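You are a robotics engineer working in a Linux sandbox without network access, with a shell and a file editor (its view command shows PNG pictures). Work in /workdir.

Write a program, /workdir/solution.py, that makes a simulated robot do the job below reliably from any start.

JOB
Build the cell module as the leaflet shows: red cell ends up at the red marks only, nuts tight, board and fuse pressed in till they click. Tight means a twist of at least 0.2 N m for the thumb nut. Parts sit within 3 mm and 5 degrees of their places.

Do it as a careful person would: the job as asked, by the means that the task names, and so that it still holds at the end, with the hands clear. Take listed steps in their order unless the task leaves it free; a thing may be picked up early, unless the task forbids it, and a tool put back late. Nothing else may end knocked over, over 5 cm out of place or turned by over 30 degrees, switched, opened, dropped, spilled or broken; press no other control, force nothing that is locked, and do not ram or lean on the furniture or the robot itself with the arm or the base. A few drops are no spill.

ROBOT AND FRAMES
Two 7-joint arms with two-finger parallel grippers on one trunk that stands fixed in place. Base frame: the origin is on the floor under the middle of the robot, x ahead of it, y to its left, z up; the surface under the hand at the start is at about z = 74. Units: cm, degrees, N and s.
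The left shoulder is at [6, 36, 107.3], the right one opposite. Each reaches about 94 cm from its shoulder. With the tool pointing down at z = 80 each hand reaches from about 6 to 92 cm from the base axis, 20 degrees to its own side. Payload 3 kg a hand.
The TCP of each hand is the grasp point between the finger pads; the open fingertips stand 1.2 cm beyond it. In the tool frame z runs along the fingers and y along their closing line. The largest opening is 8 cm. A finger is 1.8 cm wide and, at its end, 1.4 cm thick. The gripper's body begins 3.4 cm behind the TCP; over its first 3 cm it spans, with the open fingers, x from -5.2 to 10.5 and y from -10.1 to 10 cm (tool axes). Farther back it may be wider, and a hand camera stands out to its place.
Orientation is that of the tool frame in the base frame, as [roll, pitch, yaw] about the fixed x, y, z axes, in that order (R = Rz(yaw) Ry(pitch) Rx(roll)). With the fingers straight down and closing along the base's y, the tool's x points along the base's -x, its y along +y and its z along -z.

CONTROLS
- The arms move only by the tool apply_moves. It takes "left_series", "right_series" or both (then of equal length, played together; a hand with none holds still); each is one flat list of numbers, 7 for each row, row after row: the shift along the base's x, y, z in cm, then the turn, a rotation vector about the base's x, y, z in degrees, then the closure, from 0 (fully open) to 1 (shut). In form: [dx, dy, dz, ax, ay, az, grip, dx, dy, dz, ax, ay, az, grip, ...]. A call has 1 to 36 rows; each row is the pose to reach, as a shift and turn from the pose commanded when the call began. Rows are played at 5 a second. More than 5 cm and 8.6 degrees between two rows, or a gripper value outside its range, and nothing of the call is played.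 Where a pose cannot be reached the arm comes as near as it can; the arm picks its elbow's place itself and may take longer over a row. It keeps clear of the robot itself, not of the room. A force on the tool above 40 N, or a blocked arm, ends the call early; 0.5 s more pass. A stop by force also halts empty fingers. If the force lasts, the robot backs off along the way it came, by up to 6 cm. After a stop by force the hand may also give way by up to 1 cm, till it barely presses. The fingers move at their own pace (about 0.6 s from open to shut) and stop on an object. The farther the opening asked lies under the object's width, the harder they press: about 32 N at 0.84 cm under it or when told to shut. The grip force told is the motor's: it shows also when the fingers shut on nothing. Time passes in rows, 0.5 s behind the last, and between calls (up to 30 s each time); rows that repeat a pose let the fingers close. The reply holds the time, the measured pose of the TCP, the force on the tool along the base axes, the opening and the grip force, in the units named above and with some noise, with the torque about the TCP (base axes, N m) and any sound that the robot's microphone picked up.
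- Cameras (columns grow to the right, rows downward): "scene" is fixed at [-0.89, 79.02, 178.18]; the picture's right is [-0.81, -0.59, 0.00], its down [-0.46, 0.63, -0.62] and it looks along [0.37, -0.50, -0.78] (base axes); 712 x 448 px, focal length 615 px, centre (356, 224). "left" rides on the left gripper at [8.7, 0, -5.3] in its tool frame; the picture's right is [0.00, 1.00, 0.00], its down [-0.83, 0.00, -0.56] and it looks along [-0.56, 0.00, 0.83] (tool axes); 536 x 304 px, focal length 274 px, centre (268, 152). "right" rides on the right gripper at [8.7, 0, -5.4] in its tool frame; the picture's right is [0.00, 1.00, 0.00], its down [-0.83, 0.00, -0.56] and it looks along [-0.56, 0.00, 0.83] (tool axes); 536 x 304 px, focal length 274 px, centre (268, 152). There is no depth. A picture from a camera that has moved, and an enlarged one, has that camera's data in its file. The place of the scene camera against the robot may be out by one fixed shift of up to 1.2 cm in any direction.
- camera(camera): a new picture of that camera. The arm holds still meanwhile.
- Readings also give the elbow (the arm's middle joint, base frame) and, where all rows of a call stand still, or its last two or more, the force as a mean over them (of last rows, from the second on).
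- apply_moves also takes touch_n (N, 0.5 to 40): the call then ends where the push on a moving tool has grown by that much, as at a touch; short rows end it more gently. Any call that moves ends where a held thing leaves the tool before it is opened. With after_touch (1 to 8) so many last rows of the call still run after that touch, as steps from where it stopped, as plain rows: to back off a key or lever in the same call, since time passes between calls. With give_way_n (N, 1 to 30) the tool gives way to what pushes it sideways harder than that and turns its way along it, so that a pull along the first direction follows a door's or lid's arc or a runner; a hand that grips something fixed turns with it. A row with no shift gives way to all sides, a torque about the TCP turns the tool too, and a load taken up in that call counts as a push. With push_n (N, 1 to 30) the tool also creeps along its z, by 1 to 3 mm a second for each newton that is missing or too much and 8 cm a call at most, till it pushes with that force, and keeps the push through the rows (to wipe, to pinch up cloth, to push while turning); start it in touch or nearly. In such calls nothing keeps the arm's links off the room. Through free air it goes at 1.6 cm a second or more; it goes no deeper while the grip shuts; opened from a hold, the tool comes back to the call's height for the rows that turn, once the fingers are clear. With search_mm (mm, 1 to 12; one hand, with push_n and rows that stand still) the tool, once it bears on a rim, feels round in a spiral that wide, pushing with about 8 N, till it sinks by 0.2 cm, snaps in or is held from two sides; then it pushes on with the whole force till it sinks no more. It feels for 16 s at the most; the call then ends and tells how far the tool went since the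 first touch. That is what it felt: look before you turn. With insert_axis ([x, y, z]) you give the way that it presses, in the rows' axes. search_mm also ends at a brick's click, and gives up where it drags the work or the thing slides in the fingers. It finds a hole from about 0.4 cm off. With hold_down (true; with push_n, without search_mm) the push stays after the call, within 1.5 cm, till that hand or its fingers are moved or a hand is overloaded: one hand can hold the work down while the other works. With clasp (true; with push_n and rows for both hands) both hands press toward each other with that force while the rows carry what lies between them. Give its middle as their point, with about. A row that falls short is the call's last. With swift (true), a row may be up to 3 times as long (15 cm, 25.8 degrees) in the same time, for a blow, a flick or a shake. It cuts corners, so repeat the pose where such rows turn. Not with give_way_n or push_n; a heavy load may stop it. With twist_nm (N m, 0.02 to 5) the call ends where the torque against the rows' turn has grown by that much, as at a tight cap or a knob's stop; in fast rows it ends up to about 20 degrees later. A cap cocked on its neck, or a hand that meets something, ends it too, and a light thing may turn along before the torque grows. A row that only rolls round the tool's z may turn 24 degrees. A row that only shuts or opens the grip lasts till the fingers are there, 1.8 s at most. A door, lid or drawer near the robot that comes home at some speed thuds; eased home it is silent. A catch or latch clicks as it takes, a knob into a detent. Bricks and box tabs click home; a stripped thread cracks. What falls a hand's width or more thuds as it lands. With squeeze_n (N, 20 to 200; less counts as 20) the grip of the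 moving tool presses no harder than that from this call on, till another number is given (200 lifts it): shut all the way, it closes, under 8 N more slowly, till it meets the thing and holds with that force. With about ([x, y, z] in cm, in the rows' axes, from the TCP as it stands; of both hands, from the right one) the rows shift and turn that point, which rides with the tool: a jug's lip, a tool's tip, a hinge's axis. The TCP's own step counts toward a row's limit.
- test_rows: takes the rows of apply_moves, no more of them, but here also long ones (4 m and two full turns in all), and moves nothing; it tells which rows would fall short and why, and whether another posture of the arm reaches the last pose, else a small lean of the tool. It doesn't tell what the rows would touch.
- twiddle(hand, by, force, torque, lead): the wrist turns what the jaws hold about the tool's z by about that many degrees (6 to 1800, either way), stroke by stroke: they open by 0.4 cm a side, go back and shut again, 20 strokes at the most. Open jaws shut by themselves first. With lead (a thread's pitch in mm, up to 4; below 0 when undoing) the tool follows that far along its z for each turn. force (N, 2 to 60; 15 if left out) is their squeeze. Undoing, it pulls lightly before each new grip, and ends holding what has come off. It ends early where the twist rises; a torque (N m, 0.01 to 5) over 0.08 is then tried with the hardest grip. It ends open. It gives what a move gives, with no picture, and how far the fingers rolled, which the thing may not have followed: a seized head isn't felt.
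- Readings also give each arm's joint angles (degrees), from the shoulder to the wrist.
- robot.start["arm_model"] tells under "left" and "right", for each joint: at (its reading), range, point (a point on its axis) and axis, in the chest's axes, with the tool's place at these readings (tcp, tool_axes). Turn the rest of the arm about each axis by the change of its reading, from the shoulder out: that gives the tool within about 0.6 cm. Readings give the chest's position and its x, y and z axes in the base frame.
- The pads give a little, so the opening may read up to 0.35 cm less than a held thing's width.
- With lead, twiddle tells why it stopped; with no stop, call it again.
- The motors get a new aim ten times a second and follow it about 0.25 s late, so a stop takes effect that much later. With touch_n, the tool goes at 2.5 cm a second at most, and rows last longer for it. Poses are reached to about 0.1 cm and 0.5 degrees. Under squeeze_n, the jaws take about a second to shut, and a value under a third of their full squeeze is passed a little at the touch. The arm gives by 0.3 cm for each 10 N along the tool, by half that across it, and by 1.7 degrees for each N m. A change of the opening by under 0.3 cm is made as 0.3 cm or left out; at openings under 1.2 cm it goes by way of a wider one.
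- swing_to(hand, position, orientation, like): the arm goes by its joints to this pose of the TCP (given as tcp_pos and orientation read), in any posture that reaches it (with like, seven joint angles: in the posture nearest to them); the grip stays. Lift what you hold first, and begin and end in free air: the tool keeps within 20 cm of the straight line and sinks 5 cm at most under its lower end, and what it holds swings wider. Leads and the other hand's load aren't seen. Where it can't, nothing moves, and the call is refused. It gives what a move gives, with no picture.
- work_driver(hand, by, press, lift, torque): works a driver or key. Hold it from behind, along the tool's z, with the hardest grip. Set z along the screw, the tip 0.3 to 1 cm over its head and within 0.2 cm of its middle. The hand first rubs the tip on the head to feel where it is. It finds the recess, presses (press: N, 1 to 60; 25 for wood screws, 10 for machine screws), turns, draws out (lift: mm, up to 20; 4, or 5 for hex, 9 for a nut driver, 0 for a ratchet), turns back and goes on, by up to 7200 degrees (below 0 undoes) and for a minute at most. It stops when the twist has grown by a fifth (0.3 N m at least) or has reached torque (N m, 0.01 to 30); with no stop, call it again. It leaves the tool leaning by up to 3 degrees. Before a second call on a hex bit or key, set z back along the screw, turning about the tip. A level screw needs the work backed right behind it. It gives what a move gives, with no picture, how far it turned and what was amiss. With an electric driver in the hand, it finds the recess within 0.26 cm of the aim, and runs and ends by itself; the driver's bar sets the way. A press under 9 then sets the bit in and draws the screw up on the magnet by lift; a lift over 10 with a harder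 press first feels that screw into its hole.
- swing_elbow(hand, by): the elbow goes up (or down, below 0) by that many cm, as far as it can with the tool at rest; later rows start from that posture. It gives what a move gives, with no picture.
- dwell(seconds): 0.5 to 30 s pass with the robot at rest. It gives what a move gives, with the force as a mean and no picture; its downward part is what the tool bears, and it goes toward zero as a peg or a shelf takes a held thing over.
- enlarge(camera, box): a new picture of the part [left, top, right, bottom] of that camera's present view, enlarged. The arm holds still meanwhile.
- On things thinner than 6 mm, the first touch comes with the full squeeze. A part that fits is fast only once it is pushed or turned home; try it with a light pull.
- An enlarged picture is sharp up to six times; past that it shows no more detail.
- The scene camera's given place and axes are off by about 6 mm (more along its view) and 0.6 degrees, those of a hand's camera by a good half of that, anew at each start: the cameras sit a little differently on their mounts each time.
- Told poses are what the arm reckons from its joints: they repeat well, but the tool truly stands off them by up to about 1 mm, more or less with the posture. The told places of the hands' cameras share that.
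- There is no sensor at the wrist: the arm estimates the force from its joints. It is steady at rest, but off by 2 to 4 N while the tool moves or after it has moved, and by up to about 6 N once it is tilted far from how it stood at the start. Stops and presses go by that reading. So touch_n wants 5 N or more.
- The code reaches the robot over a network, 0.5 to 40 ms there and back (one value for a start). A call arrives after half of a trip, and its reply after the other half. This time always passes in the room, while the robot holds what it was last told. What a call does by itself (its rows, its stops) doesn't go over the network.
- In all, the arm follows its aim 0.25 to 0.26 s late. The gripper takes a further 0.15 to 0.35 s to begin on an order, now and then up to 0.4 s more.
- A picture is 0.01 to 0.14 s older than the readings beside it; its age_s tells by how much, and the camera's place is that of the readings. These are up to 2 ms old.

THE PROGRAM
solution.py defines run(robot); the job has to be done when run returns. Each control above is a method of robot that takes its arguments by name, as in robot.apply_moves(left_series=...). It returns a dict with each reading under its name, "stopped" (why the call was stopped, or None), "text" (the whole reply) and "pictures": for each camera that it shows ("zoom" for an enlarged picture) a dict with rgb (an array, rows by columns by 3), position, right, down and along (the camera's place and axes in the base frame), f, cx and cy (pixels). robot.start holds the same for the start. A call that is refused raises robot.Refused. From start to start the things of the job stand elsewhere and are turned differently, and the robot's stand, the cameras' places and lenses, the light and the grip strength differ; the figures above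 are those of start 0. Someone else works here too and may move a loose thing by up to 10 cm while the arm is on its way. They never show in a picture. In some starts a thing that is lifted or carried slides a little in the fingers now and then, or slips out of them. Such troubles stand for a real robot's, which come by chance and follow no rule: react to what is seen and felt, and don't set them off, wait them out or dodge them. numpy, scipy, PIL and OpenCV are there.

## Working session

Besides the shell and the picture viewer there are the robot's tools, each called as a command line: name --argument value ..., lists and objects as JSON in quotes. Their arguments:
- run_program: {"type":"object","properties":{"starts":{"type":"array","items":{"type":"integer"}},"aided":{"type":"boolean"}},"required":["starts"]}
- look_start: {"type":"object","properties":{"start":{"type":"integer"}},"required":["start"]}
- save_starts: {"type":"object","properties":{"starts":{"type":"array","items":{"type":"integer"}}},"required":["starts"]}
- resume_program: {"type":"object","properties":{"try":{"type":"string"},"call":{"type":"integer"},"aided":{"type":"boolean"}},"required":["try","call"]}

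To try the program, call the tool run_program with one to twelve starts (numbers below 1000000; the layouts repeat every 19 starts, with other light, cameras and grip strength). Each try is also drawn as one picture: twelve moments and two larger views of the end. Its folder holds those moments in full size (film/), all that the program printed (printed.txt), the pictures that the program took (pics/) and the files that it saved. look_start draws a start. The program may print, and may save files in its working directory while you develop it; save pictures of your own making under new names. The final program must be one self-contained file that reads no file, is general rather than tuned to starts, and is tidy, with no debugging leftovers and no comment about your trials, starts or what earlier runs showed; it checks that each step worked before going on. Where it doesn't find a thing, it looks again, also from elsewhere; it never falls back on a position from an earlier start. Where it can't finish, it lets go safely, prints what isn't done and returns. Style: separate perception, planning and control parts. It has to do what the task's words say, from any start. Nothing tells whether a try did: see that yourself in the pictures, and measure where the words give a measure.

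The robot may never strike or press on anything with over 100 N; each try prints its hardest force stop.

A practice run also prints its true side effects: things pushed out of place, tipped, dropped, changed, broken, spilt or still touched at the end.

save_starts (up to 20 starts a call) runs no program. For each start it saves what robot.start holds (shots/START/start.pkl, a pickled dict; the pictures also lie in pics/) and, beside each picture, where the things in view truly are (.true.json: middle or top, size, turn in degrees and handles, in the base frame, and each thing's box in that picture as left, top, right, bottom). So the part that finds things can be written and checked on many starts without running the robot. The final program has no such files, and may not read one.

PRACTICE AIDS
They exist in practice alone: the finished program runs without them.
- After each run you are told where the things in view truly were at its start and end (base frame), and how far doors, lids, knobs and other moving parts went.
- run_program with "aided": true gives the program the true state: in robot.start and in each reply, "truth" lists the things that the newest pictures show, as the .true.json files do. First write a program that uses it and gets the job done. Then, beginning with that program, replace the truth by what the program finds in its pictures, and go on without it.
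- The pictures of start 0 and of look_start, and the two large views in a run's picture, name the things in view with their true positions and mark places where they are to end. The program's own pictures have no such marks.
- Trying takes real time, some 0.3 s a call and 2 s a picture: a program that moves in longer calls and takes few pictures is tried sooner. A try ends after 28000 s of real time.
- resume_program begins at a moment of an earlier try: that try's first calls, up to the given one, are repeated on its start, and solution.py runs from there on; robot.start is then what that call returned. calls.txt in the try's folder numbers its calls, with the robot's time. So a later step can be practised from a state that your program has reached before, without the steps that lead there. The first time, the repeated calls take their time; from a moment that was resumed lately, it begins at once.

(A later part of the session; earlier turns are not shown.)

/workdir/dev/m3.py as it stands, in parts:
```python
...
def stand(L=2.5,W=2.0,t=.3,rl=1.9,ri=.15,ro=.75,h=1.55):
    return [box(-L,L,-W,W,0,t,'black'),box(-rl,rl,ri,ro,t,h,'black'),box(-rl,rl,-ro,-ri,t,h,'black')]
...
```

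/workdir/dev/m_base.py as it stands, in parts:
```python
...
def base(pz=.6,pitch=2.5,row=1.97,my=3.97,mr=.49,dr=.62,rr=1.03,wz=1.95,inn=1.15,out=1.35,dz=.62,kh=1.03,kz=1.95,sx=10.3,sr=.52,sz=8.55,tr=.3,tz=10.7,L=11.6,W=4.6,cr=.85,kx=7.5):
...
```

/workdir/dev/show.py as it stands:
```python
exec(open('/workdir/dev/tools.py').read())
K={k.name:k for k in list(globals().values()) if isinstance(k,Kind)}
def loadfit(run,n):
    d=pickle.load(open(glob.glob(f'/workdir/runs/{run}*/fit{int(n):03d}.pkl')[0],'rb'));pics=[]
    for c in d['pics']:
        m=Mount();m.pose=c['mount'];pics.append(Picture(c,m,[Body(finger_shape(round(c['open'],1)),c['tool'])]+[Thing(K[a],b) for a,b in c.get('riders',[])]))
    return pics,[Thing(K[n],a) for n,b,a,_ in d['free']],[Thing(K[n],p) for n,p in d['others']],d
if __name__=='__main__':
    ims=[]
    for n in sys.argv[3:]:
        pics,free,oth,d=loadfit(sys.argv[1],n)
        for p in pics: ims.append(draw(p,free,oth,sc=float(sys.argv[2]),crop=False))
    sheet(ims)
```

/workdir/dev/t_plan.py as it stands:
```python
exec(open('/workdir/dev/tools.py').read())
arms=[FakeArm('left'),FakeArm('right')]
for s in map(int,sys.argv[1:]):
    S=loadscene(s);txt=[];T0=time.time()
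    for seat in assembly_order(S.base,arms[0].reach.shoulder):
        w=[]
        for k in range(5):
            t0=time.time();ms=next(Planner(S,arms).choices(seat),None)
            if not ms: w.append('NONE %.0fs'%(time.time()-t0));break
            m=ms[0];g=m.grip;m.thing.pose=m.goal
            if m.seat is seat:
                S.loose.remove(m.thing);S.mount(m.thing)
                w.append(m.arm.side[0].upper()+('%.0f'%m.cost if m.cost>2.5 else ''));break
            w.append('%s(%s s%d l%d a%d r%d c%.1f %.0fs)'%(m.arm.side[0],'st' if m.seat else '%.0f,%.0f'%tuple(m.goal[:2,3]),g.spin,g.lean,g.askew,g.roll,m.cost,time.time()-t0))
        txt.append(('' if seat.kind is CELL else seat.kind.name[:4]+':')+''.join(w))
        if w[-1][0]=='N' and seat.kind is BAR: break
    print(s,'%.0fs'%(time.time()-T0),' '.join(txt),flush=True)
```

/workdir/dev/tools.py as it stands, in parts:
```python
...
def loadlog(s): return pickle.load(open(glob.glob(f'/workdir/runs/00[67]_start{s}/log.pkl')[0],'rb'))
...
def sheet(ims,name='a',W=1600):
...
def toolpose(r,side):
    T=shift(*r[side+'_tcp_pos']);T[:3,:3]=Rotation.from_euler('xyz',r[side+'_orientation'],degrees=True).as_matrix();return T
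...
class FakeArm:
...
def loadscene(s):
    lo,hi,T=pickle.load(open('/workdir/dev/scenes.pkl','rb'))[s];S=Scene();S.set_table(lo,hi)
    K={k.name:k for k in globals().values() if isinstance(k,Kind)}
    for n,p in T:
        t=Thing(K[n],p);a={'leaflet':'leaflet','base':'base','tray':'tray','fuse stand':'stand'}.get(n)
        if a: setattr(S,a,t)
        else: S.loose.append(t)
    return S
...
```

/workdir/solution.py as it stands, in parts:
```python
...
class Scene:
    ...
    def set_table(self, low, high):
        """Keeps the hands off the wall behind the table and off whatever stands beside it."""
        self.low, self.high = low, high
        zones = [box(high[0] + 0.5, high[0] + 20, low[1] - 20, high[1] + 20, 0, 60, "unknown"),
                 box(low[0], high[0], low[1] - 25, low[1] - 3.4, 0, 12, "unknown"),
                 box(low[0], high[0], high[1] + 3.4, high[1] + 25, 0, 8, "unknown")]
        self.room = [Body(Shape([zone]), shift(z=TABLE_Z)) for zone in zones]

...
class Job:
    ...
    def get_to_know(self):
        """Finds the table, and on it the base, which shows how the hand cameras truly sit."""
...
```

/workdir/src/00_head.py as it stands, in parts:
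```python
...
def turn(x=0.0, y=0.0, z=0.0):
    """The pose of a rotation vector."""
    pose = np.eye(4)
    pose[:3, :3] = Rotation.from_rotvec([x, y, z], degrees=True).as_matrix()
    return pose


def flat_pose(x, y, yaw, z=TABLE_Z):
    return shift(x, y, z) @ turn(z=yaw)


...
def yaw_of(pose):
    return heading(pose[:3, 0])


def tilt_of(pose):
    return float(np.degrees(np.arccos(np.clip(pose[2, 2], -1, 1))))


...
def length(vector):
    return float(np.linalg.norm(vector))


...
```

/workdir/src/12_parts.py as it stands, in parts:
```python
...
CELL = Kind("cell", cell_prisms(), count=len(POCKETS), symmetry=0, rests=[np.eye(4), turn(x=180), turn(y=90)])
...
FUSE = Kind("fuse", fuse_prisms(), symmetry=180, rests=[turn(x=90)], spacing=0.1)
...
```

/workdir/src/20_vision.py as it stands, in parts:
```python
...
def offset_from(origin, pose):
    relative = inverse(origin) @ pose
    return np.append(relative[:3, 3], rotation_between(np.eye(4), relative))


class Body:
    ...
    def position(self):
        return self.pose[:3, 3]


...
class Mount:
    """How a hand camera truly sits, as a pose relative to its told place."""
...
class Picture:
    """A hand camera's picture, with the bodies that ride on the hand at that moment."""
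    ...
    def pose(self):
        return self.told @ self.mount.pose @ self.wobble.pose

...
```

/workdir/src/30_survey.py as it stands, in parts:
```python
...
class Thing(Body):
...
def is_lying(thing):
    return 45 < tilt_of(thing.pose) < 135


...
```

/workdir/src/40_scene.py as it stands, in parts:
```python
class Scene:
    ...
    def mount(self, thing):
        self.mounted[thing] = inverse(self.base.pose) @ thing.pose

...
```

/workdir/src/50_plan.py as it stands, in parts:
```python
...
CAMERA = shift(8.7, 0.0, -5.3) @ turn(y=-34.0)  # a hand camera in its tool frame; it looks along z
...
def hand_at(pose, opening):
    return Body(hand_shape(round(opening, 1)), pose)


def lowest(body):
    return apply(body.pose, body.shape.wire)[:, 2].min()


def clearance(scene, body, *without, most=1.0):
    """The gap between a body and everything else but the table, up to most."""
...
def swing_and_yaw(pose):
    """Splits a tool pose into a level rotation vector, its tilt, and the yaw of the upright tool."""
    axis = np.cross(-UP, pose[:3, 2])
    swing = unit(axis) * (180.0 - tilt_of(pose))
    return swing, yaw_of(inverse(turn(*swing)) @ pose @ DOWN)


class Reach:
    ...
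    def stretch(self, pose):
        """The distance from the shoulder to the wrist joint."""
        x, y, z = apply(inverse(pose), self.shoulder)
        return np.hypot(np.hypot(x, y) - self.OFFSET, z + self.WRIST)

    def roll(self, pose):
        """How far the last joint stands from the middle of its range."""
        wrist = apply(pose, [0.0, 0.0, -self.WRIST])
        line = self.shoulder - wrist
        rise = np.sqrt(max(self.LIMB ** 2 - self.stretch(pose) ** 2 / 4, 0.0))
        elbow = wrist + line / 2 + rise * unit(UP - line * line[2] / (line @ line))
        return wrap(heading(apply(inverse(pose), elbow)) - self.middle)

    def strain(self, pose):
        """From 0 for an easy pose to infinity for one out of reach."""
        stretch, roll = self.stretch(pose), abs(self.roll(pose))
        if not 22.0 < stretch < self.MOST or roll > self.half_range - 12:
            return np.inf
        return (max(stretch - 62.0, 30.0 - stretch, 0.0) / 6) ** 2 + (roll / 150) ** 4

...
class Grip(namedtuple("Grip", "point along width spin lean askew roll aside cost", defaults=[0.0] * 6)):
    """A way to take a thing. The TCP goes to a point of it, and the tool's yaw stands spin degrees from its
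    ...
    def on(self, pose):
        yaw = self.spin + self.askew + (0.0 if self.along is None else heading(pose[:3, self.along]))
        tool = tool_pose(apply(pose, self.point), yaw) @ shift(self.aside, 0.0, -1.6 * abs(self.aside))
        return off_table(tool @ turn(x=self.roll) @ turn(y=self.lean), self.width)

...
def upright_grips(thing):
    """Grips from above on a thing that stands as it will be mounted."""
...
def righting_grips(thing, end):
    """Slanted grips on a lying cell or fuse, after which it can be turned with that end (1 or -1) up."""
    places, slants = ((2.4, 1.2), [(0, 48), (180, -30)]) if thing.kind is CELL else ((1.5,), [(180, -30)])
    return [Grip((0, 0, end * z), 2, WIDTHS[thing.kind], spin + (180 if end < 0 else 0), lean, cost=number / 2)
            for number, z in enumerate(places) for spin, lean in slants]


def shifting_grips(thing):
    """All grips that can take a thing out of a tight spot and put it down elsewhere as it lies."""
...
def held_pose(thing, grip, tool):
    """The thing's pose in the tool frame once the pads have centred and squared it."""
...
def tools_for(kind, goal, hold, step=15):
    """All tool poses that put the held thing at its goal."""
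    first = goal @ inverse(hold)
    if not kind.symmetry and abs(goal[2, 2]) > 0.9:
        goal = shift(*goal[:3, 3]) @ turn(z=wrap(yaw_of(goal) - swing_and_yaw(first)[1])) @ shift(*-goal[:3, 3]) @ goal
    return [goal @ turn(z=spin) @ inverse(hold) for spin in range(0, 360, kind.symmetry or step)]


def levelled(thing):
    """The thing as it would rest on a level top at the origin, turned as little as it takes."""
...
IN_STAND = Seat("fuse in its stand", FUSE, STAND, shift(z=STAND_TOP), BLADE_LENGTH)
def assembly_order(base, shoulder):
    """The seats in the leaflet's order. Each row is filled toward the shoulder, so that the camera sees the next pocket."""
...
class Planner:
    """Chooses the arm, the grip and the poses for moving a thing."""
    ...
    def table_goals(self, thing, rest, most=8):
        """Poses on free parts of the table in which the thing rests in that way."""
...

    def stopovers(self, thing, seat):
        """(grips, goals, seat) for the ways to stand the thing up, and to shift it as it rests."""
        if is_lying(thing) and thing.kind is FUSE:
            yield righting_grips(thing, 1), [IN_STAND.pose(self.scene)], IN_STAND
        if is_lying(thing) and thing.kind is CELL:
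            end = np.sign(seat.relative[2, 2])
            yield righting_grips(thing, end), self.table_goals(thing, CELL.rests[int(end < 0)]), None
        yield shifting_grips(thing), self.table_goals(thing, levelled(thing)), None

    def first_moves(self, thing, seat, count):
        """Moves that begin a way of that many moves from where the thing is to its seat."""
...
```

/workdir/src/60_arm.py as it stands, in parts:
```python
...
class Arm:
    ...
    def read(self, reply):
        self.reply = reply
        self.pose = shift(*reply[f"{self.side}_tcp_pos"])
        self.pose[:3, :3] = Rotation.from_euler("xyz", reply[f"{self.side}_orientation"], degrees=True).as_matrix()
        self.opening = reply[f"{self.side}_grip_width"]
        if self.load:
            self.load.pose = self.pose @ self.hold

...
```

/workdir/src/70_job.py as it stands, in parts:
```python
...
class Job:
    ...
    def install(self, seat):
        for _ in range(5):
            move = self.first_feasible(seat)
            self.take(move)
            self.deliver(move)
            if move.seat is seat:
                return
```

```bash
cd /workdir; cat > /tmp/t.py <<'EOF'
exec(open('/workdir/dev/tools.py').read())
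arms=[FakeArm('left'),FakeArm('right')];ims=[]
for s in range(19):
    S=loadscene(s);order=assembly_order(S.base,arms[0].reach.shoulder)
    fuse=[t for t in S.loose if t.kind is FUSE][0];S.loose=[fuse]
    for seat in order[:-1]: S.mount(Thing(seat.kind,seat.pose(S)))
    P=Planner(S,arms);start=fuse.pose;fuse.pose=IN_STAND.pose(S)
    n1=len(P.first_moves(fuse,order[-1],1));fuse.pose=start
    g=righting_grips(fuse,1)[0];fuse.pose=flat_pose(50,0,0)@levelled(fuse);pick=g.on(fuse.pose);hold=held_pose(fuse,g,pick);fuse.pose=start
    r=[]
    for p in tools_for(FUSE,IN_STAND.pose(S),hold):
        h=hand_at(p,3.35);r.append('t%.0f y%.0f low%.2f cl%.2f st%s'%(tilt_of(p),swing_and_yaw(p)[1],lowest(h)-74,clearance(S,h,fuse),['%.0f/%.0f'%(a.reach.stretch(p),a.reach.roll(p)) for a in arms]))
    print(s,n1,S.stand.position[:2].round(0),r)
EOF
python3 /tmp/t.py
```

```text
0 4 [ 59. -27.] ["t120 y89 low0.73 cl-4.10 st['66/109', '55/-14']", "t120 y-91 low0.72 cl-1.34 st['93/2', '49/-74']"]
1 4 [ 67. -38.] ["t120 y-100 low0.59 cl-5.64 st['104/-6', '56/-83']", "t120 y80 low0.59 cl-2.27 st['80/138', '61/-5']"]
2 4 [ 60. -44.] ["t120 y90 low0.51 cl0.09 st['78/149', '50/-15']", "t120 y-90 low0.51 cl-4.92 st['108/6', '55/-77']"]
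3 4 [ 55. -49.] ["t120 y90 low0.62 cl0.09 st['79/153', '44/-22']", "t120 y-90 low0.63 cl-4.79 st['111/10', '54/-73']"]
4 4 [ 70. -34.] ["t120 y91 low0.67 cl-1.40 st['78/143', '61/-2']", "t120 y-90 low0.66 cl-4.75 st['105/-1', '61/-88']"]
5 4 [ 70. -34.] ["t120 y90 low0.72 cl0.09 st['78/143', '62/-1']", "t120 y-90 low0.71 cl-4.75 st['105/-1', '61/-89']"]
6 2 [ 70. -32.] ["t120 y98 low0.67 cl-0.84 st['75/147', '60/-2']", "t120 y-82 low0.67 cl-3.52 st['105/5', '62/-89']"]
7 4 [ 70. -34.] ["t120 y90 low0.62 cl0.09 st['77/142', '62/-2']", "t120 y-90 low0.62 cl-4.83 st['104/-1', '60/-88']"]
8 4 [ 65. -44.] ["t120 y90 low0.57 cl0.09 st['81/148', '54/-9']", "t120 y-90 low0.57 cl-4.83 st['110/3', '59/-83']"]
9 4 [ 66. -44.] ["t120 y90 low0.56 cl-1.55 st['82/147', '55/-8']", "t120 y-90 low0.55 cl-4.79 st['111/3', '60/-83']"]
10 4 [ 60. -34.] ["t120 y90 low0.55 cl-0.97 st['71/131', '53/-14']", "t120 y-90 low0.55 cl-4.97 st['99/4', '51/-76']"]
11 4 [ 65. -44.] ["t120 y89 low0.56 cl0.09 st['81/147', '55/-8']", "t120 y-91 low0.56 cl-4.90 st['110/3', '59/-83']"]Traceback (most recent call last):
  File "/tmp/t.py", line 5, in <module>
    fuse=[t for t in S.loose if t.kind is FUSE][0];S.loose=[fuse]
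         ~~~~~~~~~~~~~~~~~~~~~~~~~~~~~~~~~~~~~~^^^
IndexError: list index out of range
```

```bash
cd /workdir; cat > /tmp/t.py <<'EOF'
exec(open('/workdir/dev/tools.py').read())
arms=[FakeArm('left'),FakeArm('right')];ims=[]
for s in range(19):
    S=loadscene(s);order=assembly_order(S.base,arms[0].reach.shoulder)
    fuse=Thing(FUSE,flat_pose(50,0,0)@FUSE.rests[0]);S.loose=[]
    for seat in order[:-1]: S.mount(Thing(seat.kind,seat.pose(S)))
    r=[]
    for nm,seat in (('H',order[-1]),('S',IN_STAND)):
      if nm=='S' and not S.stand: continue
      for sp,le in ((180,-32),(0,50),(0,42)):
        g=Grip((0,0,1.8),2,2.9,sp,le);pick=g.on(fuse.pose);hold=held_pose(fuse,g,pick);best=[]
        for p in tools_for(FUSE,seat.pose(S),hold):
            h=hand_at(p,3.35);c=min(clearance(S,h,fuse),lowest(h)-74);st=min((a.reach.strain(p),a.side[0]) for a in arms)
            best.append((min(c,.3) if st[0]<np.inf else -9,c,st))
        b=max(best);r.append('%s%d %5.2f %s%3.1f'%(nm,le,b[1],b[2][1],b[2][0]))
    print('%2d %4.0f'%(s,yaw_of(S.base.pose)),' | '.join(r))
EOF
python3 /tmp/t.py
```

```text
 0  -90 H-32  0.30 r0.1 | H50  0.39 r0.1 | H42  0.33 r0.2 | S-32 -0.18 r0.1 | S50  0.30 r0.2 | S42 -0.65 r0.2
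 1   91 H-32  0.30 l0.1 | H50  0.39 l0.1 | H42  0.33 l0.1 | S-32 -1.82 r0.0 | S50 -0.74 r0.1 | S42 -2.96 r0.1
 2 -101 H-32  0.30 r0.0 | H50  0.39 r0.1 | H42  0.33 r0.2 | S-32  0.29 r0.0 | S50  0.30 r0.2 | S42 -0.86 r0.2
 3   83 H-32  0.30 r0.0 | H50  0.39 l0.0 | H42  0.33 l0.1 | S-32  0.29 r0.0 | S50  0.30 r0.2 | S42 -0.75 r0.2
 4  -86 H-32  0.30 r0.2 | H50  0.39 r0.0 | H42  0.33 r0.1 | S-32 -0.70 r0.0 | S50  0.30 r0.1 | S42 -0.71 r0.1
 5  -94 H-32  0.30 r0.1 | H50  0.39 r0.0 | H42  0.33 r0.1 | S-32  0.29 r0.0 | S50  0.30 r0.1 | S42 -0.67 r0.1
 6    6 H-32 -0.40 l0.0 | H50  0.39 r1.8 | H42  0.33 linf | S-32 -0.70 r0.0 | S50  0.30 r0.1 | S42 -0.71 r0.1
 7 -109 H-32  0.30 r0.1 | H50  0.39 r0.0 | H42  0.33 r0.1 | S-32  0.29 r0.0 | S50  0.30 r0.1 | S42 -0.75 r0.1
 8   76 H-32  0.30 l0.2 | H50  0.39 l0.0 | H42  0.33 l0.1 | S-32  0.29 r0.0 | S50  0.30 r0.1 | S42 -0.81 r0.2
 9  -82 H-32  0.30 r0.1 | H50  0.39 r0.1 | H42  0.33 r0.1 | S-32 -0.85 r0.0 | S50  0.30 r0.1 | S42 -0.82 r0.2
10  -89 H-32  0.30 r0.1 | H50  0.39 r0.1 | H42  0.33 r0.1 | S-32 -0.32 r0.0 | S50  0.30 r0.2 | S42 -0.83 r0.2
11  -91 H-32  0.30 r0.1 | H50  0.39 r0.1 | H42  0.33 r0.1 | S-32  0.29 r0.0 | S50  0.30 r0.1 | S42 -0.82 r0.2
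12  -95 H-32  0.30 r0.1 | H50  0.39 r0.1 | H42  0.33 r0.1 | S-32 -2.10 r0.0 | S50  0.30 r0.1 | S42 -0.78 r0.2
13    3 H-32 -0.40 l0.0 | H50  0.28 r1.3 | H42 -0.22 linf | S-32  0.13 r0.0 | S50  0.30 r0.1 | S42 -0.68 r0.2
14  -85 H-32  0.30 r0.1 | H50  0.39 r0.1 | H42  0.33 r0.2 | S-32  0.29 r0.0 | S50  0.30 r0.2 | S42 -0.80 r0.2
15  -93 H-32  0.30 r0.1 | H50  0.39 r0.1 | H42  0.33 r0.2 | S-32  0.29 r0.0 | S50  0.30 r0.2 | S42 -0.80 r0.2
16  -87 H-32  0.30 r0.1 | H50  0.39 r0.1 | H42  0.33 r0.1 | S-32 -1.03 r0.0 | S50  0.30 r0.1 | S42 -0.76 r0.2
17  -89 H-32  0.30 r0.1 | H50  0.39 r0.1 | H42  0.33 r0.1 | S-32 -0.11 r0.0 | S50  0.30 r0.2 | S42 -0.82 r0.2
18  -85 H-32  0.30 r0.1 | H50  0.39 r0.1 | H42  0.33 r0.1 | S-32  0.29 r0.0 | S50  0.30 r0.1 | S42 -0.75 r0.1
```

```bash
cd /workdir; python3 - <<'EOF'
s=open('src/50_plan.py').read()
a=s.index('    def stopovers(');s=s[:a]+'''    def shifting(self, thing, seat):
        """(grips, goals, seat) for putting the thing elsewhere as it rests."""
        return shifting_grips(thing), self.table_goals(thing, levelled(thing)), None

    def righting(self, thing, seat):
        """(grips, goals, seat) for standing up a lying cell on the table, or the fuse in its stand."""
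        if is_lying(thing) and thing.kind is FUSE and self.scene.stand:
            return righting_grips(thing, 1), [IN_STAND.pose(self.scene)], IN_STAND
        if is_lying(thing) and thing.kind is CELL:
            end = np.sign(seat.relative[2, 2])
            return righting_grips(thing, end), self.table_goals(thing, CELL.rests[int(end < 0)]), None
        return [], [], None

    def first_moves(self, thing, seat, stages):
        """Moves that begin a way through the stages to the seat."""
        if not stages:
            goal = seat.pose(self.scene)
            grips = upright_grips(thing) if thing.pose[:3, 2] @ goal[:3, 2] > 0.9 else []
            if thing.kind is FUSE and is_lying(thing):
                grips = righting_grips(thing, 1)
            return self.moves(thing, self.picks(thing, grips), goal, seat)
        grips, goals, stop = stages[0](thing, seat)
        start, picks, found = thing.pose, self.picks(thing, grips), []
        for goal in goals if picks else ():
            thing.pose = goal
            after = [move.cost for move in self.first_moves(thing, seat, stages[1:])]
            thing.pose = start
            moves = after and self.moves(thing, picks, goal, stop)
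            if moves:
                found.append([move._replace(cost=move.cost + min(after)) for move in moves])
            if len(found) >= 8:
                break
        return sum(found, [])

    def choices(self, seat):
        """Lists of moves toward filling the seat; the first lists lead there in the fewest moves."""
        goal = seat.pose(self.scene)
        things = [thing for thing in self.scene.loose if thing.kind is seat.kind and thing.pose[:3, 2] @ goal[:3, 2] > -0.7]
        things.sort(key=lambda thing: length(thing.position - goal[:3, 3]))
        for stages in ((), (self.righting,), (self.shifting,), (self.shifting, self.righting)):
            for group in (things[:3], things[3:]):
                moves = [move for thing in group for move in self.first_moves(thing, seat, stages)]
                if moves:
                    yield sorted(moves, key=lambda move: move.cost)
'''
s=s.replace('''((1.5,), [(180, -30)])''','''((1.8,), [(180, -32), (0, 50)])''')
open('src/50_plan.py','w').write(s)
EOF
(timeout 550 python3 dev/t_plan.py 0 1 2 3 4 5 6 7 8 > /tmp/a.txt 2>&1 &  timeout 550 python3 dev/t_plan.py 9 10 11 12 13 14 15 16 17 18 > /tmp/b.txt 2>&1; wait); cat /tmp/a.txt /tmp/b.txt
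```

```text
0 16s L L L L L L L L L L R4 L l(47,47 s90 l0 a0 r0 c4.6 5s)l(43,41 s0 l48 a0 r0 c2.5 1s)L shor:R long:R clam:R nut:R nut:L boar:R fuse:r(43,-19 s0 l0 a0 r0 c1.4 0s)R
1 19s L L L L L L L L L L L l(46,13 s-60 l-20 a0 r0 c2.2 2s)L L shor:R long:r(46,-25 s180 l0 a0 r0 c2.8 0s)R clam:R nut:L nut:L boar:r(58,-21 s0 l-22 a0 r0 c2.5 0s)R fuse:r(54,-25 s180 l0 a0 r0 c3.7 0s)L3
2 20s L L L L L L L L L L l(59,35 s-75 l-20 a0 r0 c3.0 2s)L L l(35,-15 s0 l-22 a0 r0 c4.5 7s)r(43,35 s0 l48 a0 r0 c2.1 2s)L shor:R long:r(41,-27 s0 l22 a0 r0 c3.3 0s)R clam:R nut:L nut:R boar:r(51,-29 s180 l-22 a0 r0 c1.3 0s)R fuse:r(49,-35 s0 l0 a0 r0 c1.1 0s)R
3 26s L L L L L L R L L L3 L l(48,30 s0 l0 a0 r0 c2.9 8s)l(32,-2 s0 l48 a0 r0 c1.9 2s)R L shor:R3 long:r(32,-18 s180 l22 a0 r0 c4.1 0s)R clam:R nut:R nut:R boar:R fuse:r(48,-36 s0 l0 a0 r0 c1.8 0s)R
4 17s L L L L L L L L L L L L L shor:R long:R clam:R nut:L nut:R boar:r(65,-23 s180 l0 a0 r0 c2.3 0s)R fuse:R3
5 24s L L L L L L L L L L L L L shor:R long:r(51,-15 s0 l0 a0 r0 c2.9 1s)R clam:r(51,-27 s180 l22 a30 r0 c5.4 1s)R nut:L nut:R boar:R fuse:r(59,-21 s0 l0 a0 r0 c1.8 0s)R
6 10s L L L L L L L L L L L L L shor:R long:R3 clam:R nut:L nut:L boar:R fuse:NONE 1s
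7 14s L L L L L L L L L L L L NONE 1s shor:R long:R clam:R nut:L nut:R boar:r(65,-23 s180 l-22 a0 r0 c1.2 0s)R fuse:NONE 0s
8 20s R L L L L L L L L L L l(54,5 s-75 l-20 a0 r0 c2.2 2s)L L shor:R long:R clam:R nut:R nut:L boar:r(56,-31 s180 l0 a0 r0 c2.0 0s)R fuse:r(44,-13 s90 l0 a0 r0 c3.3 0s)L
9 10s R L L L L L L R L L L L L shor:R long:R3 clam:R nut:R nut:R boar:r(56,-33 s180 l0 a0 r0 c1.4 0s)R fuse:r(60,-33 s90 l0 a0 r0 c2.2 0s)R
10 17s L L L L L L L L L L L L L shor:R long:r(41,-17 s0 l22 a0 r0 c3.2 0s)R clam:R nut:L nut:R boar:r(53,-21 s180 l0 a0 r0 c1.4 0s)R fuse:R
11 18s L L L L L L L L L L L L l(40,-9 s0 l0 a0 r0 c3.0 7s)r(50,35 s0 l48 a0 r0 c2.0 1s)L shor:R long:L5 clam:r(48,-23 s180 l0 a0 r0 c2.4 0s)R nut:L nut:R boar:R fuse:R3
12 21s R R L L L L L R R3 R3 L L l(45,-4 s0 l-22 a15 r0 c5.5 8s)r(57,-42 s180 l-30 a0 r0 c2.1 2s)R shor:R long:R clam:r(55,-48 s180 l0 a-30 r0 c3.9 0s)R nut:R nut:R boar:r(57,-34 s0 l45 a-15 r0 c3.4 0s)R fuse:NONE 0s
13 28s L L L L L L L L L L L L L shor:R long:R clam:R nut:L nut:L boar:r(56,-19 s0 l45 a0 r0 c3.8 0s)R fuse:R3
14 15s L L L L L L L L L L L L L3 shor:R long:r(35,-20 s180 l22 a0 r0 c5.6 1s)R3 clam:R nut:R nut:L boar:r(49,-26 s180 l0 a0 r0 c1.4 0s)R fuse:R
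15 24s L L L L L L L L L L L L l(35,8 s0 l0 a0 r0 c2.4 9s)l(35,-10 s0 l48 a0 r0 c2.0 2s)R shor:R long:r(37,-18 s0 l22 a0 r0 c3.2 0s)R clam:R nut:L nut:R boar:R fuse:r(49,-28 s-90 l0 a0 r0 c1.4 0s)R
16 14s R R R R R L L R R3 R3 R5 L3 L shor:R long:R clam:R nut:R nut:R boar:R fuse:r(59,-38 s90 l0 a0 r0 c2.6 0s)R
17 20s L L L L L L L L L L L3 L l(35,3 s90 l0 a-8 r0 c5.6 8s)l(39,-1 s0 l48 a0 r0 c2.0 2s)R shor:R long:R3 clam:R nut:L nut:L boar:R fuse:R
18 20s L L L L L L L L3 l(47,-17 s0 l0 a0 r-12 c4.3 12s)r(45,-5 s0 l48 a0 r0 c1.9 2s)R L NONE 0s L NONE 0s shor:R long:R clam:R nut:L nut:R boar:r(59,-31 s0 l0 a0 r0 c1.7 0s)R fuse:R
```

```bash
cd /workdir; cat > dev/h_common.py <<'EOF'


# ---- dev harness
import pickle, time, traceback, base64, zlib
np.set_printoptions(precision=2, suppress=True, linewidth=200)
_fit, _count = fit, [0]
_nm = lambda b: getattr(getattr(b, 'kind', None), 'name', None)
_K = {k.name: k for k in list(globals().values()) if isinstance(k, Kind)}
def _pic(p):
    return dict(rgb=p.rgb, f=p.focal, cx=p.centre[0], cy=p.centre[1], position=p.told[:3, 3], right=p.told[:3, 0], down=p.told[:3, 1], along=p.told[:3, 2], mount=p.mount.pose, tool=p.riders[0].pose, open=-2 * p.riders[0].shape.low[1] - 5.4, riders=[(_nm(b), b.pose) for b in p.riders[1:]])
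def fit(pictures, spreads, others=(), reach=0.6, rounds=6):
    before = {t: t.pose for t in spreads}
    share = _fit(pictures, spreads, others, reach, rounds)
    if 0 < len(pictures) <= 3:
        _count[0] += 1
        bodies = [t for t in spreads if isinstance(t, Body)]
        print('  [%d]' % _count[0], end='')
        pickle.dump(dict(pics=[_pic(p) for p in pictures],
                         free=[(_nm(b), before[b], b.pose, spreads[b]) for b in bodies], others=[(_nm(b), b.pose) for b in others if b not in bodies and _nm(b)], reach=reach), open('fit%03d.pkl' % _count[0], 'wb'))
    return share
class Counted:
    def __init__(self, robot, state=None):
        self._r, self.n, self.Refused = robot, 0, robot.Refused
        self.start = dict(robot.start)
        if state:
            self.start.update(state['start']); self.n = state['n']
    def __getattr__(self, name):
        def f(**k):
            self.n += 1
            r = getattr(self._r, name)(**k)
            self.last = r
            if r.get('stopped') or r.get('sound'): print('   call', self.n, name, 'STOP', r.get('stopped'), '| sound', r.get('sound'))
            return r
        return f
def save_state(job, robot, done):
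    S = job.scene; T = lambda t: t and (t.kind.name, t.pose)
    p0 = robot.start['pictures']
    st = dict(n=robot.n, done=done, low=S.low, high=S.high, fixed=[T(t) for t in (S.leaflet, S.base, S.tray, S.stand)], loose=[T(t) for t in S.loose], mounted=[T(t) for t in S.mounted],
              arms=[dict(mount=a.mount.pose, parked=a.parked, asked=a.asked, load=T(a.load), hold=a.hold, width=getattr(a, 'width', 0)) for a in job.arms],
              start=dict(arm_model=robot.start['arm_model'], pictures={k: dict(f=p0[k]['f'], rgb=np.zeros(p0[k]['rgb'].shape[:2] + (0,))) for k in ('left', 'right')}))
    pickle.dump(st, open('state%04d.pkl' % robot.n, 'wb'))
def begin(robot):
    st = pickle.loads(zlib.decompress(base64.b64decode(STATE))) if 'STATE' in globals() else None
    robot = Counted(robot, st); job = Job(robot); S = job.scene
    if not st:
        job.get_to_know(); save_state(job, robot, 0)
        print(S.low, S.high, len(S.things()), 'things')
        return robot, job, 0
    T = lambda t: t and Thing(_K[t[0]], t[1])
    S.set_table(st['low'], st['high']); S.leaflet, S.base, S.tray, S.stand = map(T, st['fixed']); S.loose = list(map(T, st['loose']))
    for t in st['mounted']: S.mount(T(t))
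    for a, d in zip(job.arms, st['arms']):
        a.mount.pose, a.parked, a.asked, a.load, a.hold, a.width = d['mount'], d['parked'], d['asked'], T(d['load']), d['hold'], d['width']
    return robot, job, st['done']
EOF
cat > dev/h2.py <<'EOF'
def run(robot):
    t0=time.time();robot,job,done=begin(robot)
    for k,seat in list(enumerate(assembly_order(job.scene.base,job.arms[0].reach.shoulder)))[done:UPTO]:
        print('==',k,seat.name,'call',robot.n,'real %.0f'%(time.time()-t0))
        try: job.install(seat)
        except Lost:
            traceback.print_exc();save_state(job,robot,k);return
        save_state(job,robot,k+1)
EOF
cat > dev/build.sh <<'EOF'
#!/bin/bash
# build.sh [harness [upto [state.pkl]]]: solution.py = src/*.py (+ dev harness); without harness the #D lines are stripped
cd /workdir
if [ -n "$1" ]; then cat src/*.py dev/h_common.py dev/$1.py > solution.py; echo "UPTO=${2:-99}" >> solution.py
  if [ -n "$3" ]; then python3 -c "import sys,zlib,base64;print('STATE=',base64.b64encode(zlib.compress(open(sys.argv[1],'rb').read())))" $3 >> solution.py; fi
else cat src/*.py | grep -v '#D$' > solution.py; fi
python3 -m py_compile solution.py && wc -l solution.py
EOF
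dev/build.sh h2 16
```

```text
1711 solution.py
```

run_program --starts '[4,13]' --aided true

```text
start 4: the program ran to its end; ended at 213 s after 172 calls; force stops 0; side effects: pack cell3 is still touched; picture: runs/013_start4/film.png
truly, at the start (base frame, cm): battery base middle [65.0, -2.4, 79.4], turned -86.0 degrees; battery cell middle [58.2, 27.6, 77.9], turned 97.0 degrees; battery cell middle [48.8, 22.3, 77.9], turned 144.0 degrees; battery cell middle [63.7, 24.2, 77.9], turned -169.0 degrees; battery cell middle [53.2, 26.9, 77.9], turned -122.0 degrees; battery cell middle [47.8, 30.3, 77.9], turned -75.0 degrees; battery cell middle [59.2, 19.6, 77.9], turned -28.0 degrees; battery cell middle [51.4, 9.9, 77.5], turned 143.0 degrees; battery cell middle [77.1, 31.4, 77.5], turned -56.0 degrees; battery cell middle [49.3, 18.4, 77.9], turned 113.0 degrees; battery cell middle [64.2, 20.3, 77.9], turned 160.0 degrees; battery cell middle [53.7, 23.0, 77.9], turned -153.0 degrees; battery cell middle [48.3, 26.3, 77.9], turned -106.0 degrees; battery cell middle [57.7, 31.5, 77.9], turned -59.0 degrees; long contact strip middle [43.9, -15.6, 74.7], turned -92.0 degrees; short contact strip middle [54.0, -27.7, 74.7], turned 109.0 degrees
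truly, at the end (base frame, cm): battery base middle [65.0, -2.4, 79.4], turned -86.0 degrees; battery cell middle [63.2, -4.9, 78.2], turned 71.0 degrees; battery cell middle [63.1, -2.6, 78.2], turned 133.0 degrees; battery cell middle [62.9, 0.4, 79.7], turned 165.0 degrees; battery cell middle [53.2, 26.9, 77.9], turned -122.0 degrees; battery cell middle [47.8, 30.3, 77.9], turned -75.0 degrees; battery cell middle [59.2, 19.6, 77.9], turned -28.0 degrees; battery cell middle [63.6, -9.9, 78.2], turned 131.0 degrees; battery cell middle [77.1, 31.4, 77.5], turned -56.0 degrees; battery cell middle [63.5, -7.5, 78.2], turned 104.0 degrees; battery cell middle [64.2, 20.3, 77.9], turned 160.0 degrees; battery cell middle [53.7, 23.0, 77.9], turned -153.0 degrees; battery cell middle [48.3, 26.3, 77.9], turned -106.0 degrees; battery cell middle [57.7, 31.5, 77.9], turned -59.0 degrees; long contact strip middle [43.9, -15.6, 74.7], turned -92.0 degrees; short contact strip middle [54.0, -27.7, 74.7], turned 109.0 degrees
  ] [49.39 18.36 77.92]
  gripped left 2.03 [ 0.   0.  -3.4] (None, 2.1, -75, 0.0, 0.0, 0.0, 0.0, 0.0) [-0.    0.03  0.03]
  [6]  place base 1 0.58 [ 0.01 -0.02  0.01  0.   -0.   -0.  ]
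  [7]  hold 0.64 [ 0.11  0.01 -0.03] [-0.04  1.13 -0.  ]
  [8]  place base 1 0.59 [-0.    0.01  0.01 -0.   -0.    0.04]
   call 100 apply_moves STOP stopped in row 9 (left hand): the force on the tool changed by as much as was asked; the commanded pose now lies on the row's line, as far along as the tool got | sound None
  seat True 0.15 [-1.3, -0.4, 1.5] [-0.02 -0.06]
== 2 cell 5 of the long row call 102 real 94
  [9]  look cell strange 0.0 share 0.90 [ 0.11  0.07 -0.01] [58.3  27.63 77.95]
  gripped left 2.03 [0.  0.  3.4] (None, 2.1, -60, 0.0, 0.0, 0.0, 0.0, 0.0) [0.04 0.01 0.03]
  [10]  place base 1 0.64 [ 0.02  0.01  0.01  0.   -0.    0.02]
  [11]  hold 0.70 [-0.04  0.05 -0.03] [-0.23 -0.23  0.  ]
  [12]  place base 1 0.59 [-0.03 -0.02 -0.01 -0.   -0.    0.01]
  seat False -0.07 [-2.3, 0.1, 5.4] [-0.01 -0.02]
== 3 cell 4 of the long row call 126 real 112
  [13]  look cell strange 0.0 share 0.88 [0.06 0.02 0.  ] [48.89 22.29 77.9 ]
  gripped left 2.03 [ 0.   0.  -3.4] (None, 2.1, -75, 0.0, 0.0, 0.0, 0.0, 0.0) [ 0.04 -0.04  0.03]
  [14]  place base 1 0.68 [-0.02 -0.02 -0.    0.    0.   -0.06]
  [15]  hold 0.63 [ 0.11  0.01 -0.09] [-0.11  1.18  0.  ]
  [16]  place base 1 0.59 [ 0.02  0.01 -0.01 -0.01 -0.01  0.03]
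  seat False -0.05 [0.1, -1.0, 1.9] [ 0.02 -0.04]
== 4 cell 3 of the long row call 150 real 130
  [17]  look cell strange 0.0 share 0.86 [0.02 0.1  0.  ] [63.74 24.27 77.97]
  gripped left 2.03 [0.  0.  3.4] (None, 2.1, -60, 0.0, 0.0, 0.0, 0.0, 0.0) [0.04 0.   0.06]
  [18]  place base 1 0.68 [ 0.   -0.02  0.    0.    0.   -0.1 ]
  [19]  hold 0.55 [-0.07  0.03  0.02] [-0.15 -0.58 -0.  ]
  [20]  hold 0.64 [-0.3   0.03  0.13] [-0.15 -2.15 -0.01]
  [21]  place base 1 0.60 [-0.01  0.03 -0.   -0.   -0.01  0.06]
   call 172 apply_moves STOP stopped in row 4 (left hand): the force on the tool changed by as much as was asked; the commanded pose now lies on the row's line, as far along as the tool got | sound None
  seat True 1.23 [-0.7, -1.2, 0.5] [-0.01 -0.01]
Traceback (most recent call last):
  File "solution.py", line 1707, in run
    try: job.install(seat)
         ~~~~~~~~~~~^^^^^^
  File "solution.py", line 1646, in install
    self.deliver(move)
    ~~~~~~~~~~~~^^^^^^
  File "solution.py", line 1634, in deliver
    raise Lost("the seat")
<run_path>.Lost: the seat

start 13: the program ran to its end; ended at 89 s after 67 calls; force stops 0; side effects: none; picture: runs/013_start13/film.png
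truly, at the start (base frame, cm): battery base middle [53.3, -3.6, 79.4], turned 2.0 degrees; battery cell middle [49.2, 42.8, 77.5], turned -23.0 degrees; battery cell middle [46.1, 21.9, 77.9], turned 137.0 degrees; battery cell middle [61.1, 21.9, 77.9], turned -176.0 degrees; battery cell middle [51.1, 25.9, 77.9], turned -129.0 degrees; battery cell middle [40.7, 39.8, 77.5], turned 31.0 degrees; battery cell middle [56.1, 17.9, 77.9], turned -35.0 degrees; battery cell middle [51.1, 17.9, 77.9], turned 12.0 degrees; battery cell middle [60.9, 42.0, 77.5], turned -121.0 degrees; battery cell middle [46.1, 17.9, 77.9], turned 106.0 degrees; battery cell middle [67.2, 28.7, 77.5], turned -24.0 degrees; battery cell middle [51.1, 21.9, 77.9], turned -160.0 degrees; battery cell middle [46.1, 25.9, 77.9], turned -113.0 degrees; battery cell middle [56.1, 29.9, 77.9], turned -66.0 degrees; long contact strip middle [40.9, -29.5, 74.7], turned 79.0 degrees; short contact strip middle [48.2, -24.2, 74.7], turned -89.0 degrees
truly, at the end (base frame, cm): battery base middle [53.3, -3.6, 79.4], turned 2.0 degrees; battery cell middle [60.1, 1.7, 76.5], turned -167.0 degrees; battery cell middle [51.1, 25.9, 77.9], turned -129.0 degrees; battery cell middle [56.1, 17.9, 77.9], turned -35.0 degrees; battery cell middle [60.9, 42.0, 77.5], turned -121.0 degrees; battery cell middle [67.2, 28.7, 77.5], turned -24.0 degrees; battery cell middle [56.1, 29.9, 77.9], turned -66.0 degrees; long contact strip middle [40.9, -29.5, 74.7], turned 79.0 degrees; short contact strip middle [48.2, -24.2, 74.7], turned -89.0 degrees; clamp bar middle [56.0, -29.4, 75.0], turned -88.0 degrees; thumb nut middle [49.5, 8.0, 74.7], turned 88.0 degrees; protection board middle [62.6, -18.3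, 74.6], turned -86.0 degrees; fuse middle [72.9, -33.9, 74.4], turned 44.0 degrees; module leaflet middle [76.8, 0.4, 87.3], turned -91.0 degrees; cell holder middle [53.6, 23.9, 74.7], turned -90.0 degrees; fuse block middle [65.0, -34.0, 74.8], turned -90.0 degrees
calibrated 0.67991087450652 [array([ 0.07, -0.39, -0.15,  0.02, -0.02,  0.1 ]), array([-0.11, -0.29, -0.42, -0.11,  0.11,  0.11])]
[ 35.   -49.67] [88.33 53.33] 24 things
== 0 cell 7 of the long row call 54 real 51
  [1]  look cell strange 0.0 share 0.83 [-0.03  0.08  0.  ] [61.14 22.07 77.96]
  gripped left 2.04 [0.  0.  3.4] (None, 2.1, 15, 0.0, 0.0, 0.0, 0.0, 0.0) [0.01 0.04 0.01]
   call 67 apply_moves STOP stopped in row 13 (left hand): the held thing left the tool; the commanded pose is now the measured one | sound None
Traceback (most recent call last):
  File "solution.py", line 1707, in run
    try: job.install(seat)
         ~~~~~~~~~~~^^^^^^
  File "solution.py", line 1646, in install
    self.deliver(move)
    ~~~~~~~~~~~~^^^^^^
  File "solution.py", line 1631, in deliver
    home = self.line_up(arm, seat, move.place)
  File "solution.py", line 1612, in line_up
    pictures = self.view_from(arm, views, outline(holder))
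  File "solution.py", line 1459, in view_from
    arm.travel(pose, 8.0, route)
    ~~~~~~~~~~^^^^^^^^^^^^^^^^^^
  File "solution.py", line 1393, in travel
    self.follow(route)
    ~~~~~~~~~~~^^^^^^^
  File "solution.py", line 1372, in follow
    stopped = self.play(poses + corners[-1:])
  File "solution.py", line 1356, in play
    stopped = self.call("apply_moves", **self.series(poses[:count]), **options)
  File "solution.py", line 1342, in call
    raise Lost(f"the {name}, which slipped out of the fingers")
<run_path>.Lost: the cell, which slipped out of the fingers
```

```bash
cd /workdir; sed -i 's/    return pics,\[Thing/    for p in pics: p.riders=[r for r in p.riders]\n    return pics,[Thing/' dev/show.py; python3 dev/show.py 013_start4 1.4 3 7 11 15 19 20; tail -16 runs/013_start13/calls.txt
```

```text
52 56.7 s test_rows
53 61.4 s apply_moves
54 61.5 s enlarge
55 76.6 s test_rows
56 76.6 s test_rows
57 79.6 s apply_moves
58 79.6 s camera
59 79.7 s enlarge
60 79.8 s test_rows
61 80.9 s apply_moves
62 82.2 s apply_moves
63 84.0 s apply_moves
64 84.9 s apply_moves
65 86.0 s apply_moves
66 86.1 s test_rows
67 89.1 s apply_moves
```

View /workdir/v/a.png

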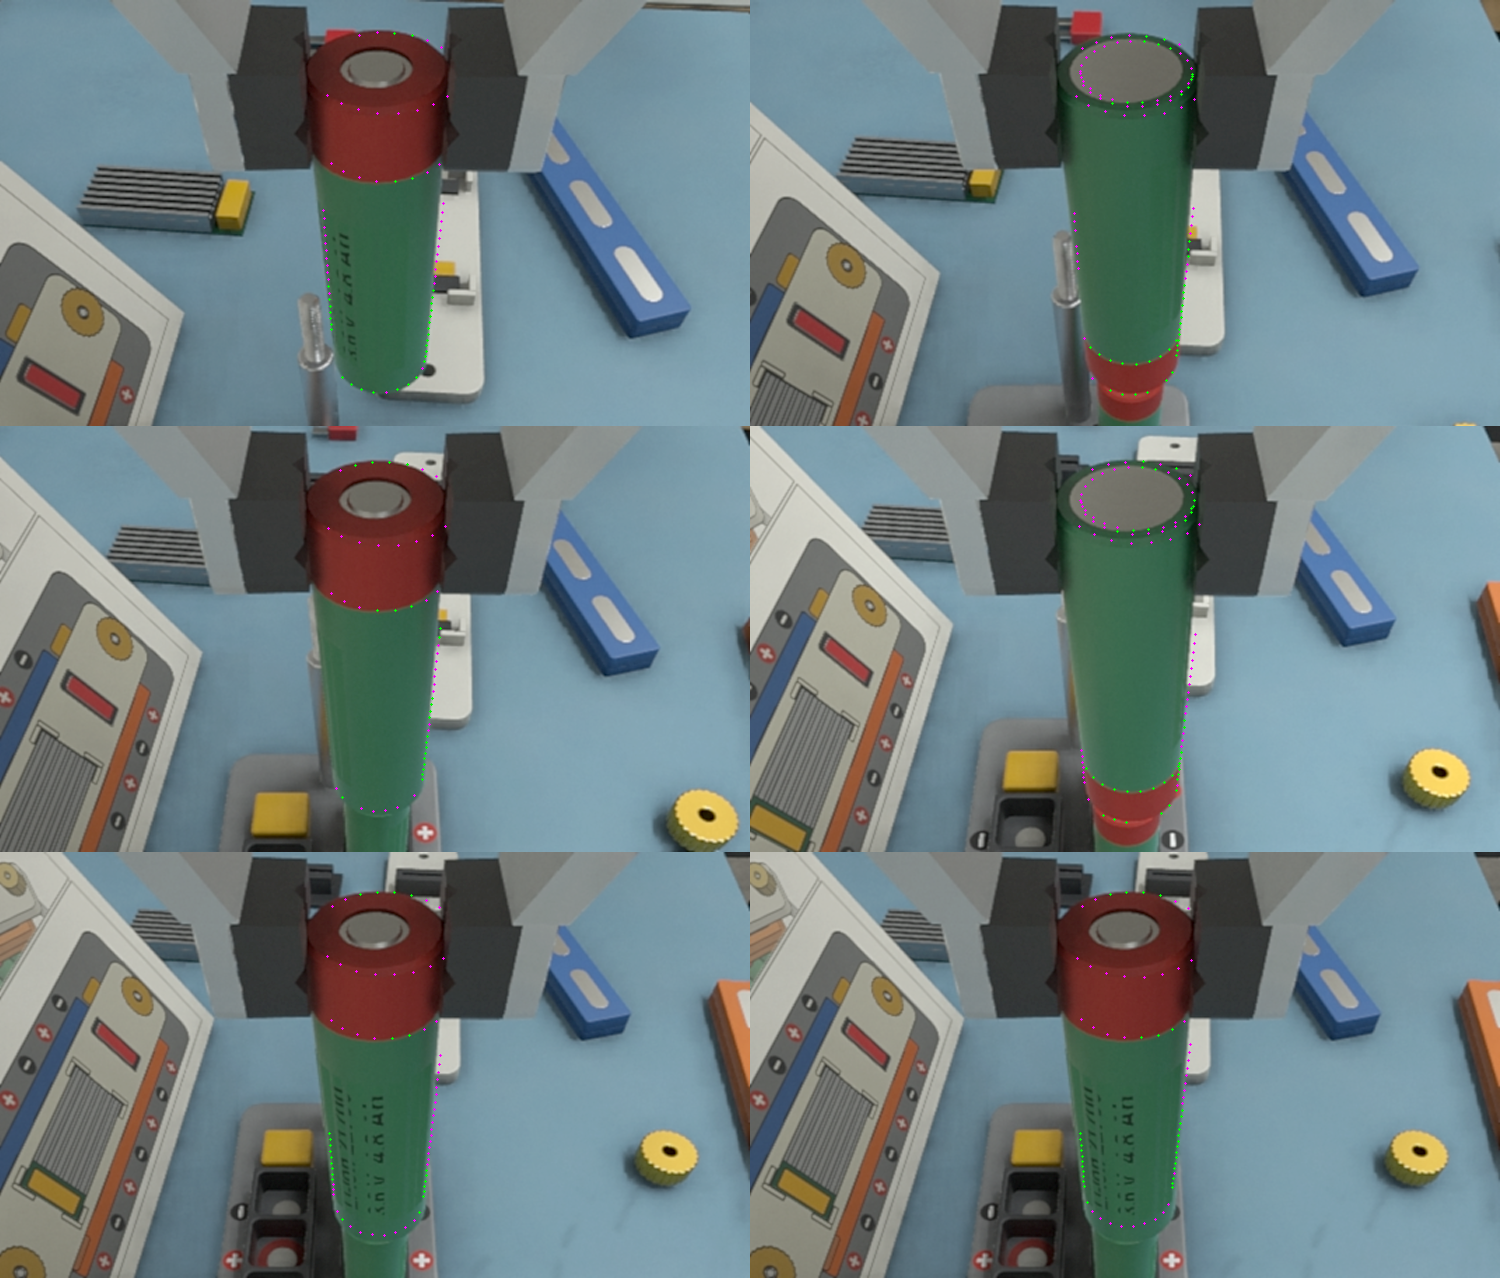

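View /workdir/runs/013_start13/film.png

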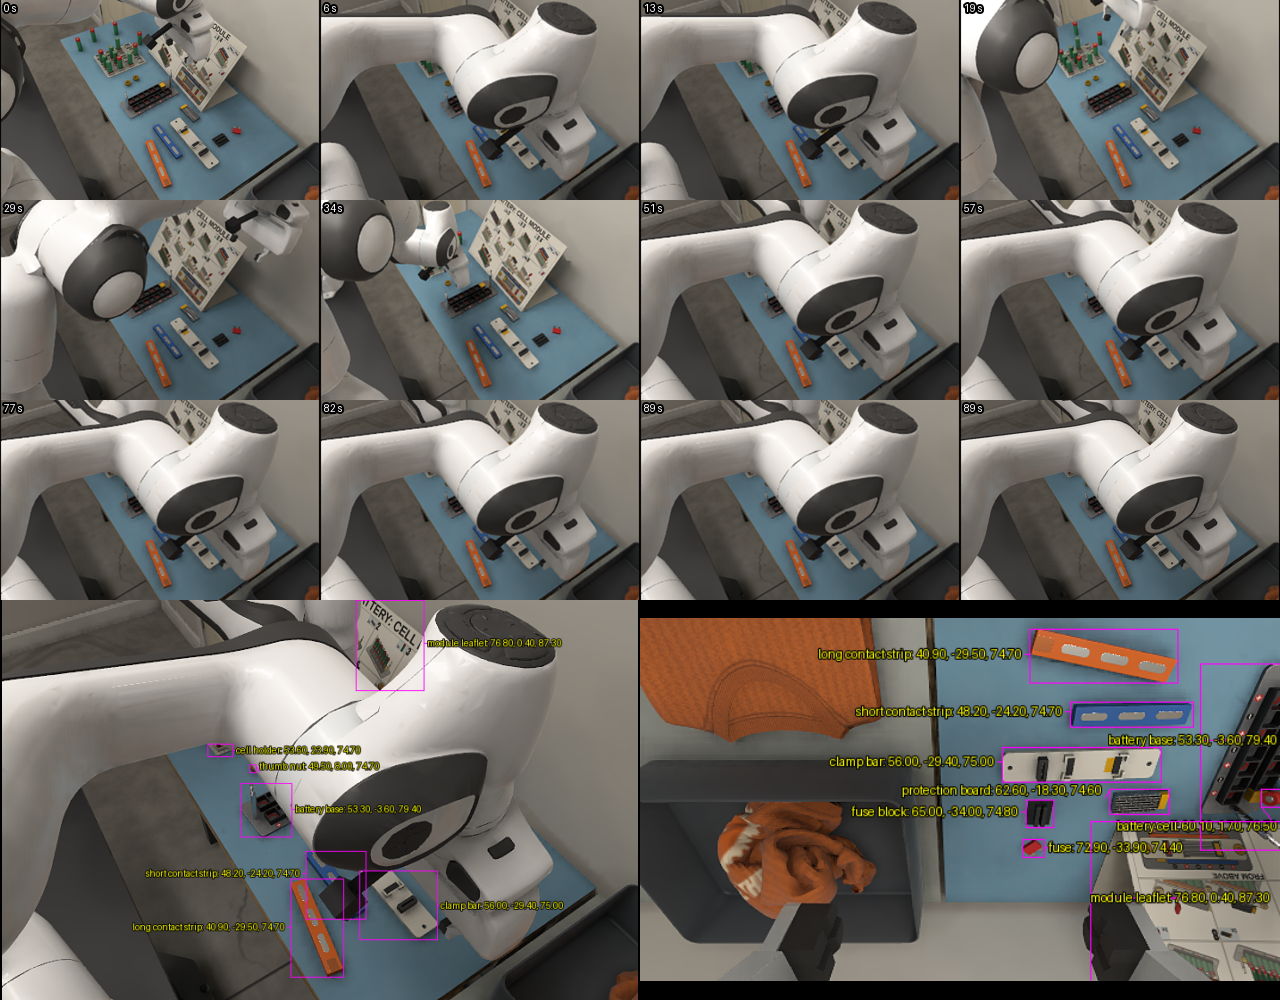

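```bash
cd /workdir
cat > /tmp/t.py <<'EOF'
exec(open('/workdir/dev/tools.py').read())
ims=[]
for s in (0,4,9):
    log,tr=loadlog(s)
    t,sd,c,r=[x for x in log if x[0]=='b'][0]
    T=toolpose(r,sd);p=Picture(c,Mount());print(sd,r[sd+'_grip_width'],offset_from(T@CAMERA@turn(z=90),p.told),p.focal,p.size)
    ims.append(cv2.resize(c['rgb'][::-1,::-1,::-1][:110],None,fx=3,fy=3,interpolation=cv2.INTER_CUBIC))
sheet(ims,W=1700)
EOF
python3 /tmp/t.py
```

```text
right 8.0 [ 0.03   0.144  0.023 -0.11  -0.088 -0.02 ] 464.9 [536 304]
right 8.0 [-0.07  -0.013 -0.01  -0.204  0.013  0.131] 464.9 [536 304]
right 8.01 [ 0.11   0.144 -0.008 -0.168 -0.044  0.004] 464.9 [536 304]
```

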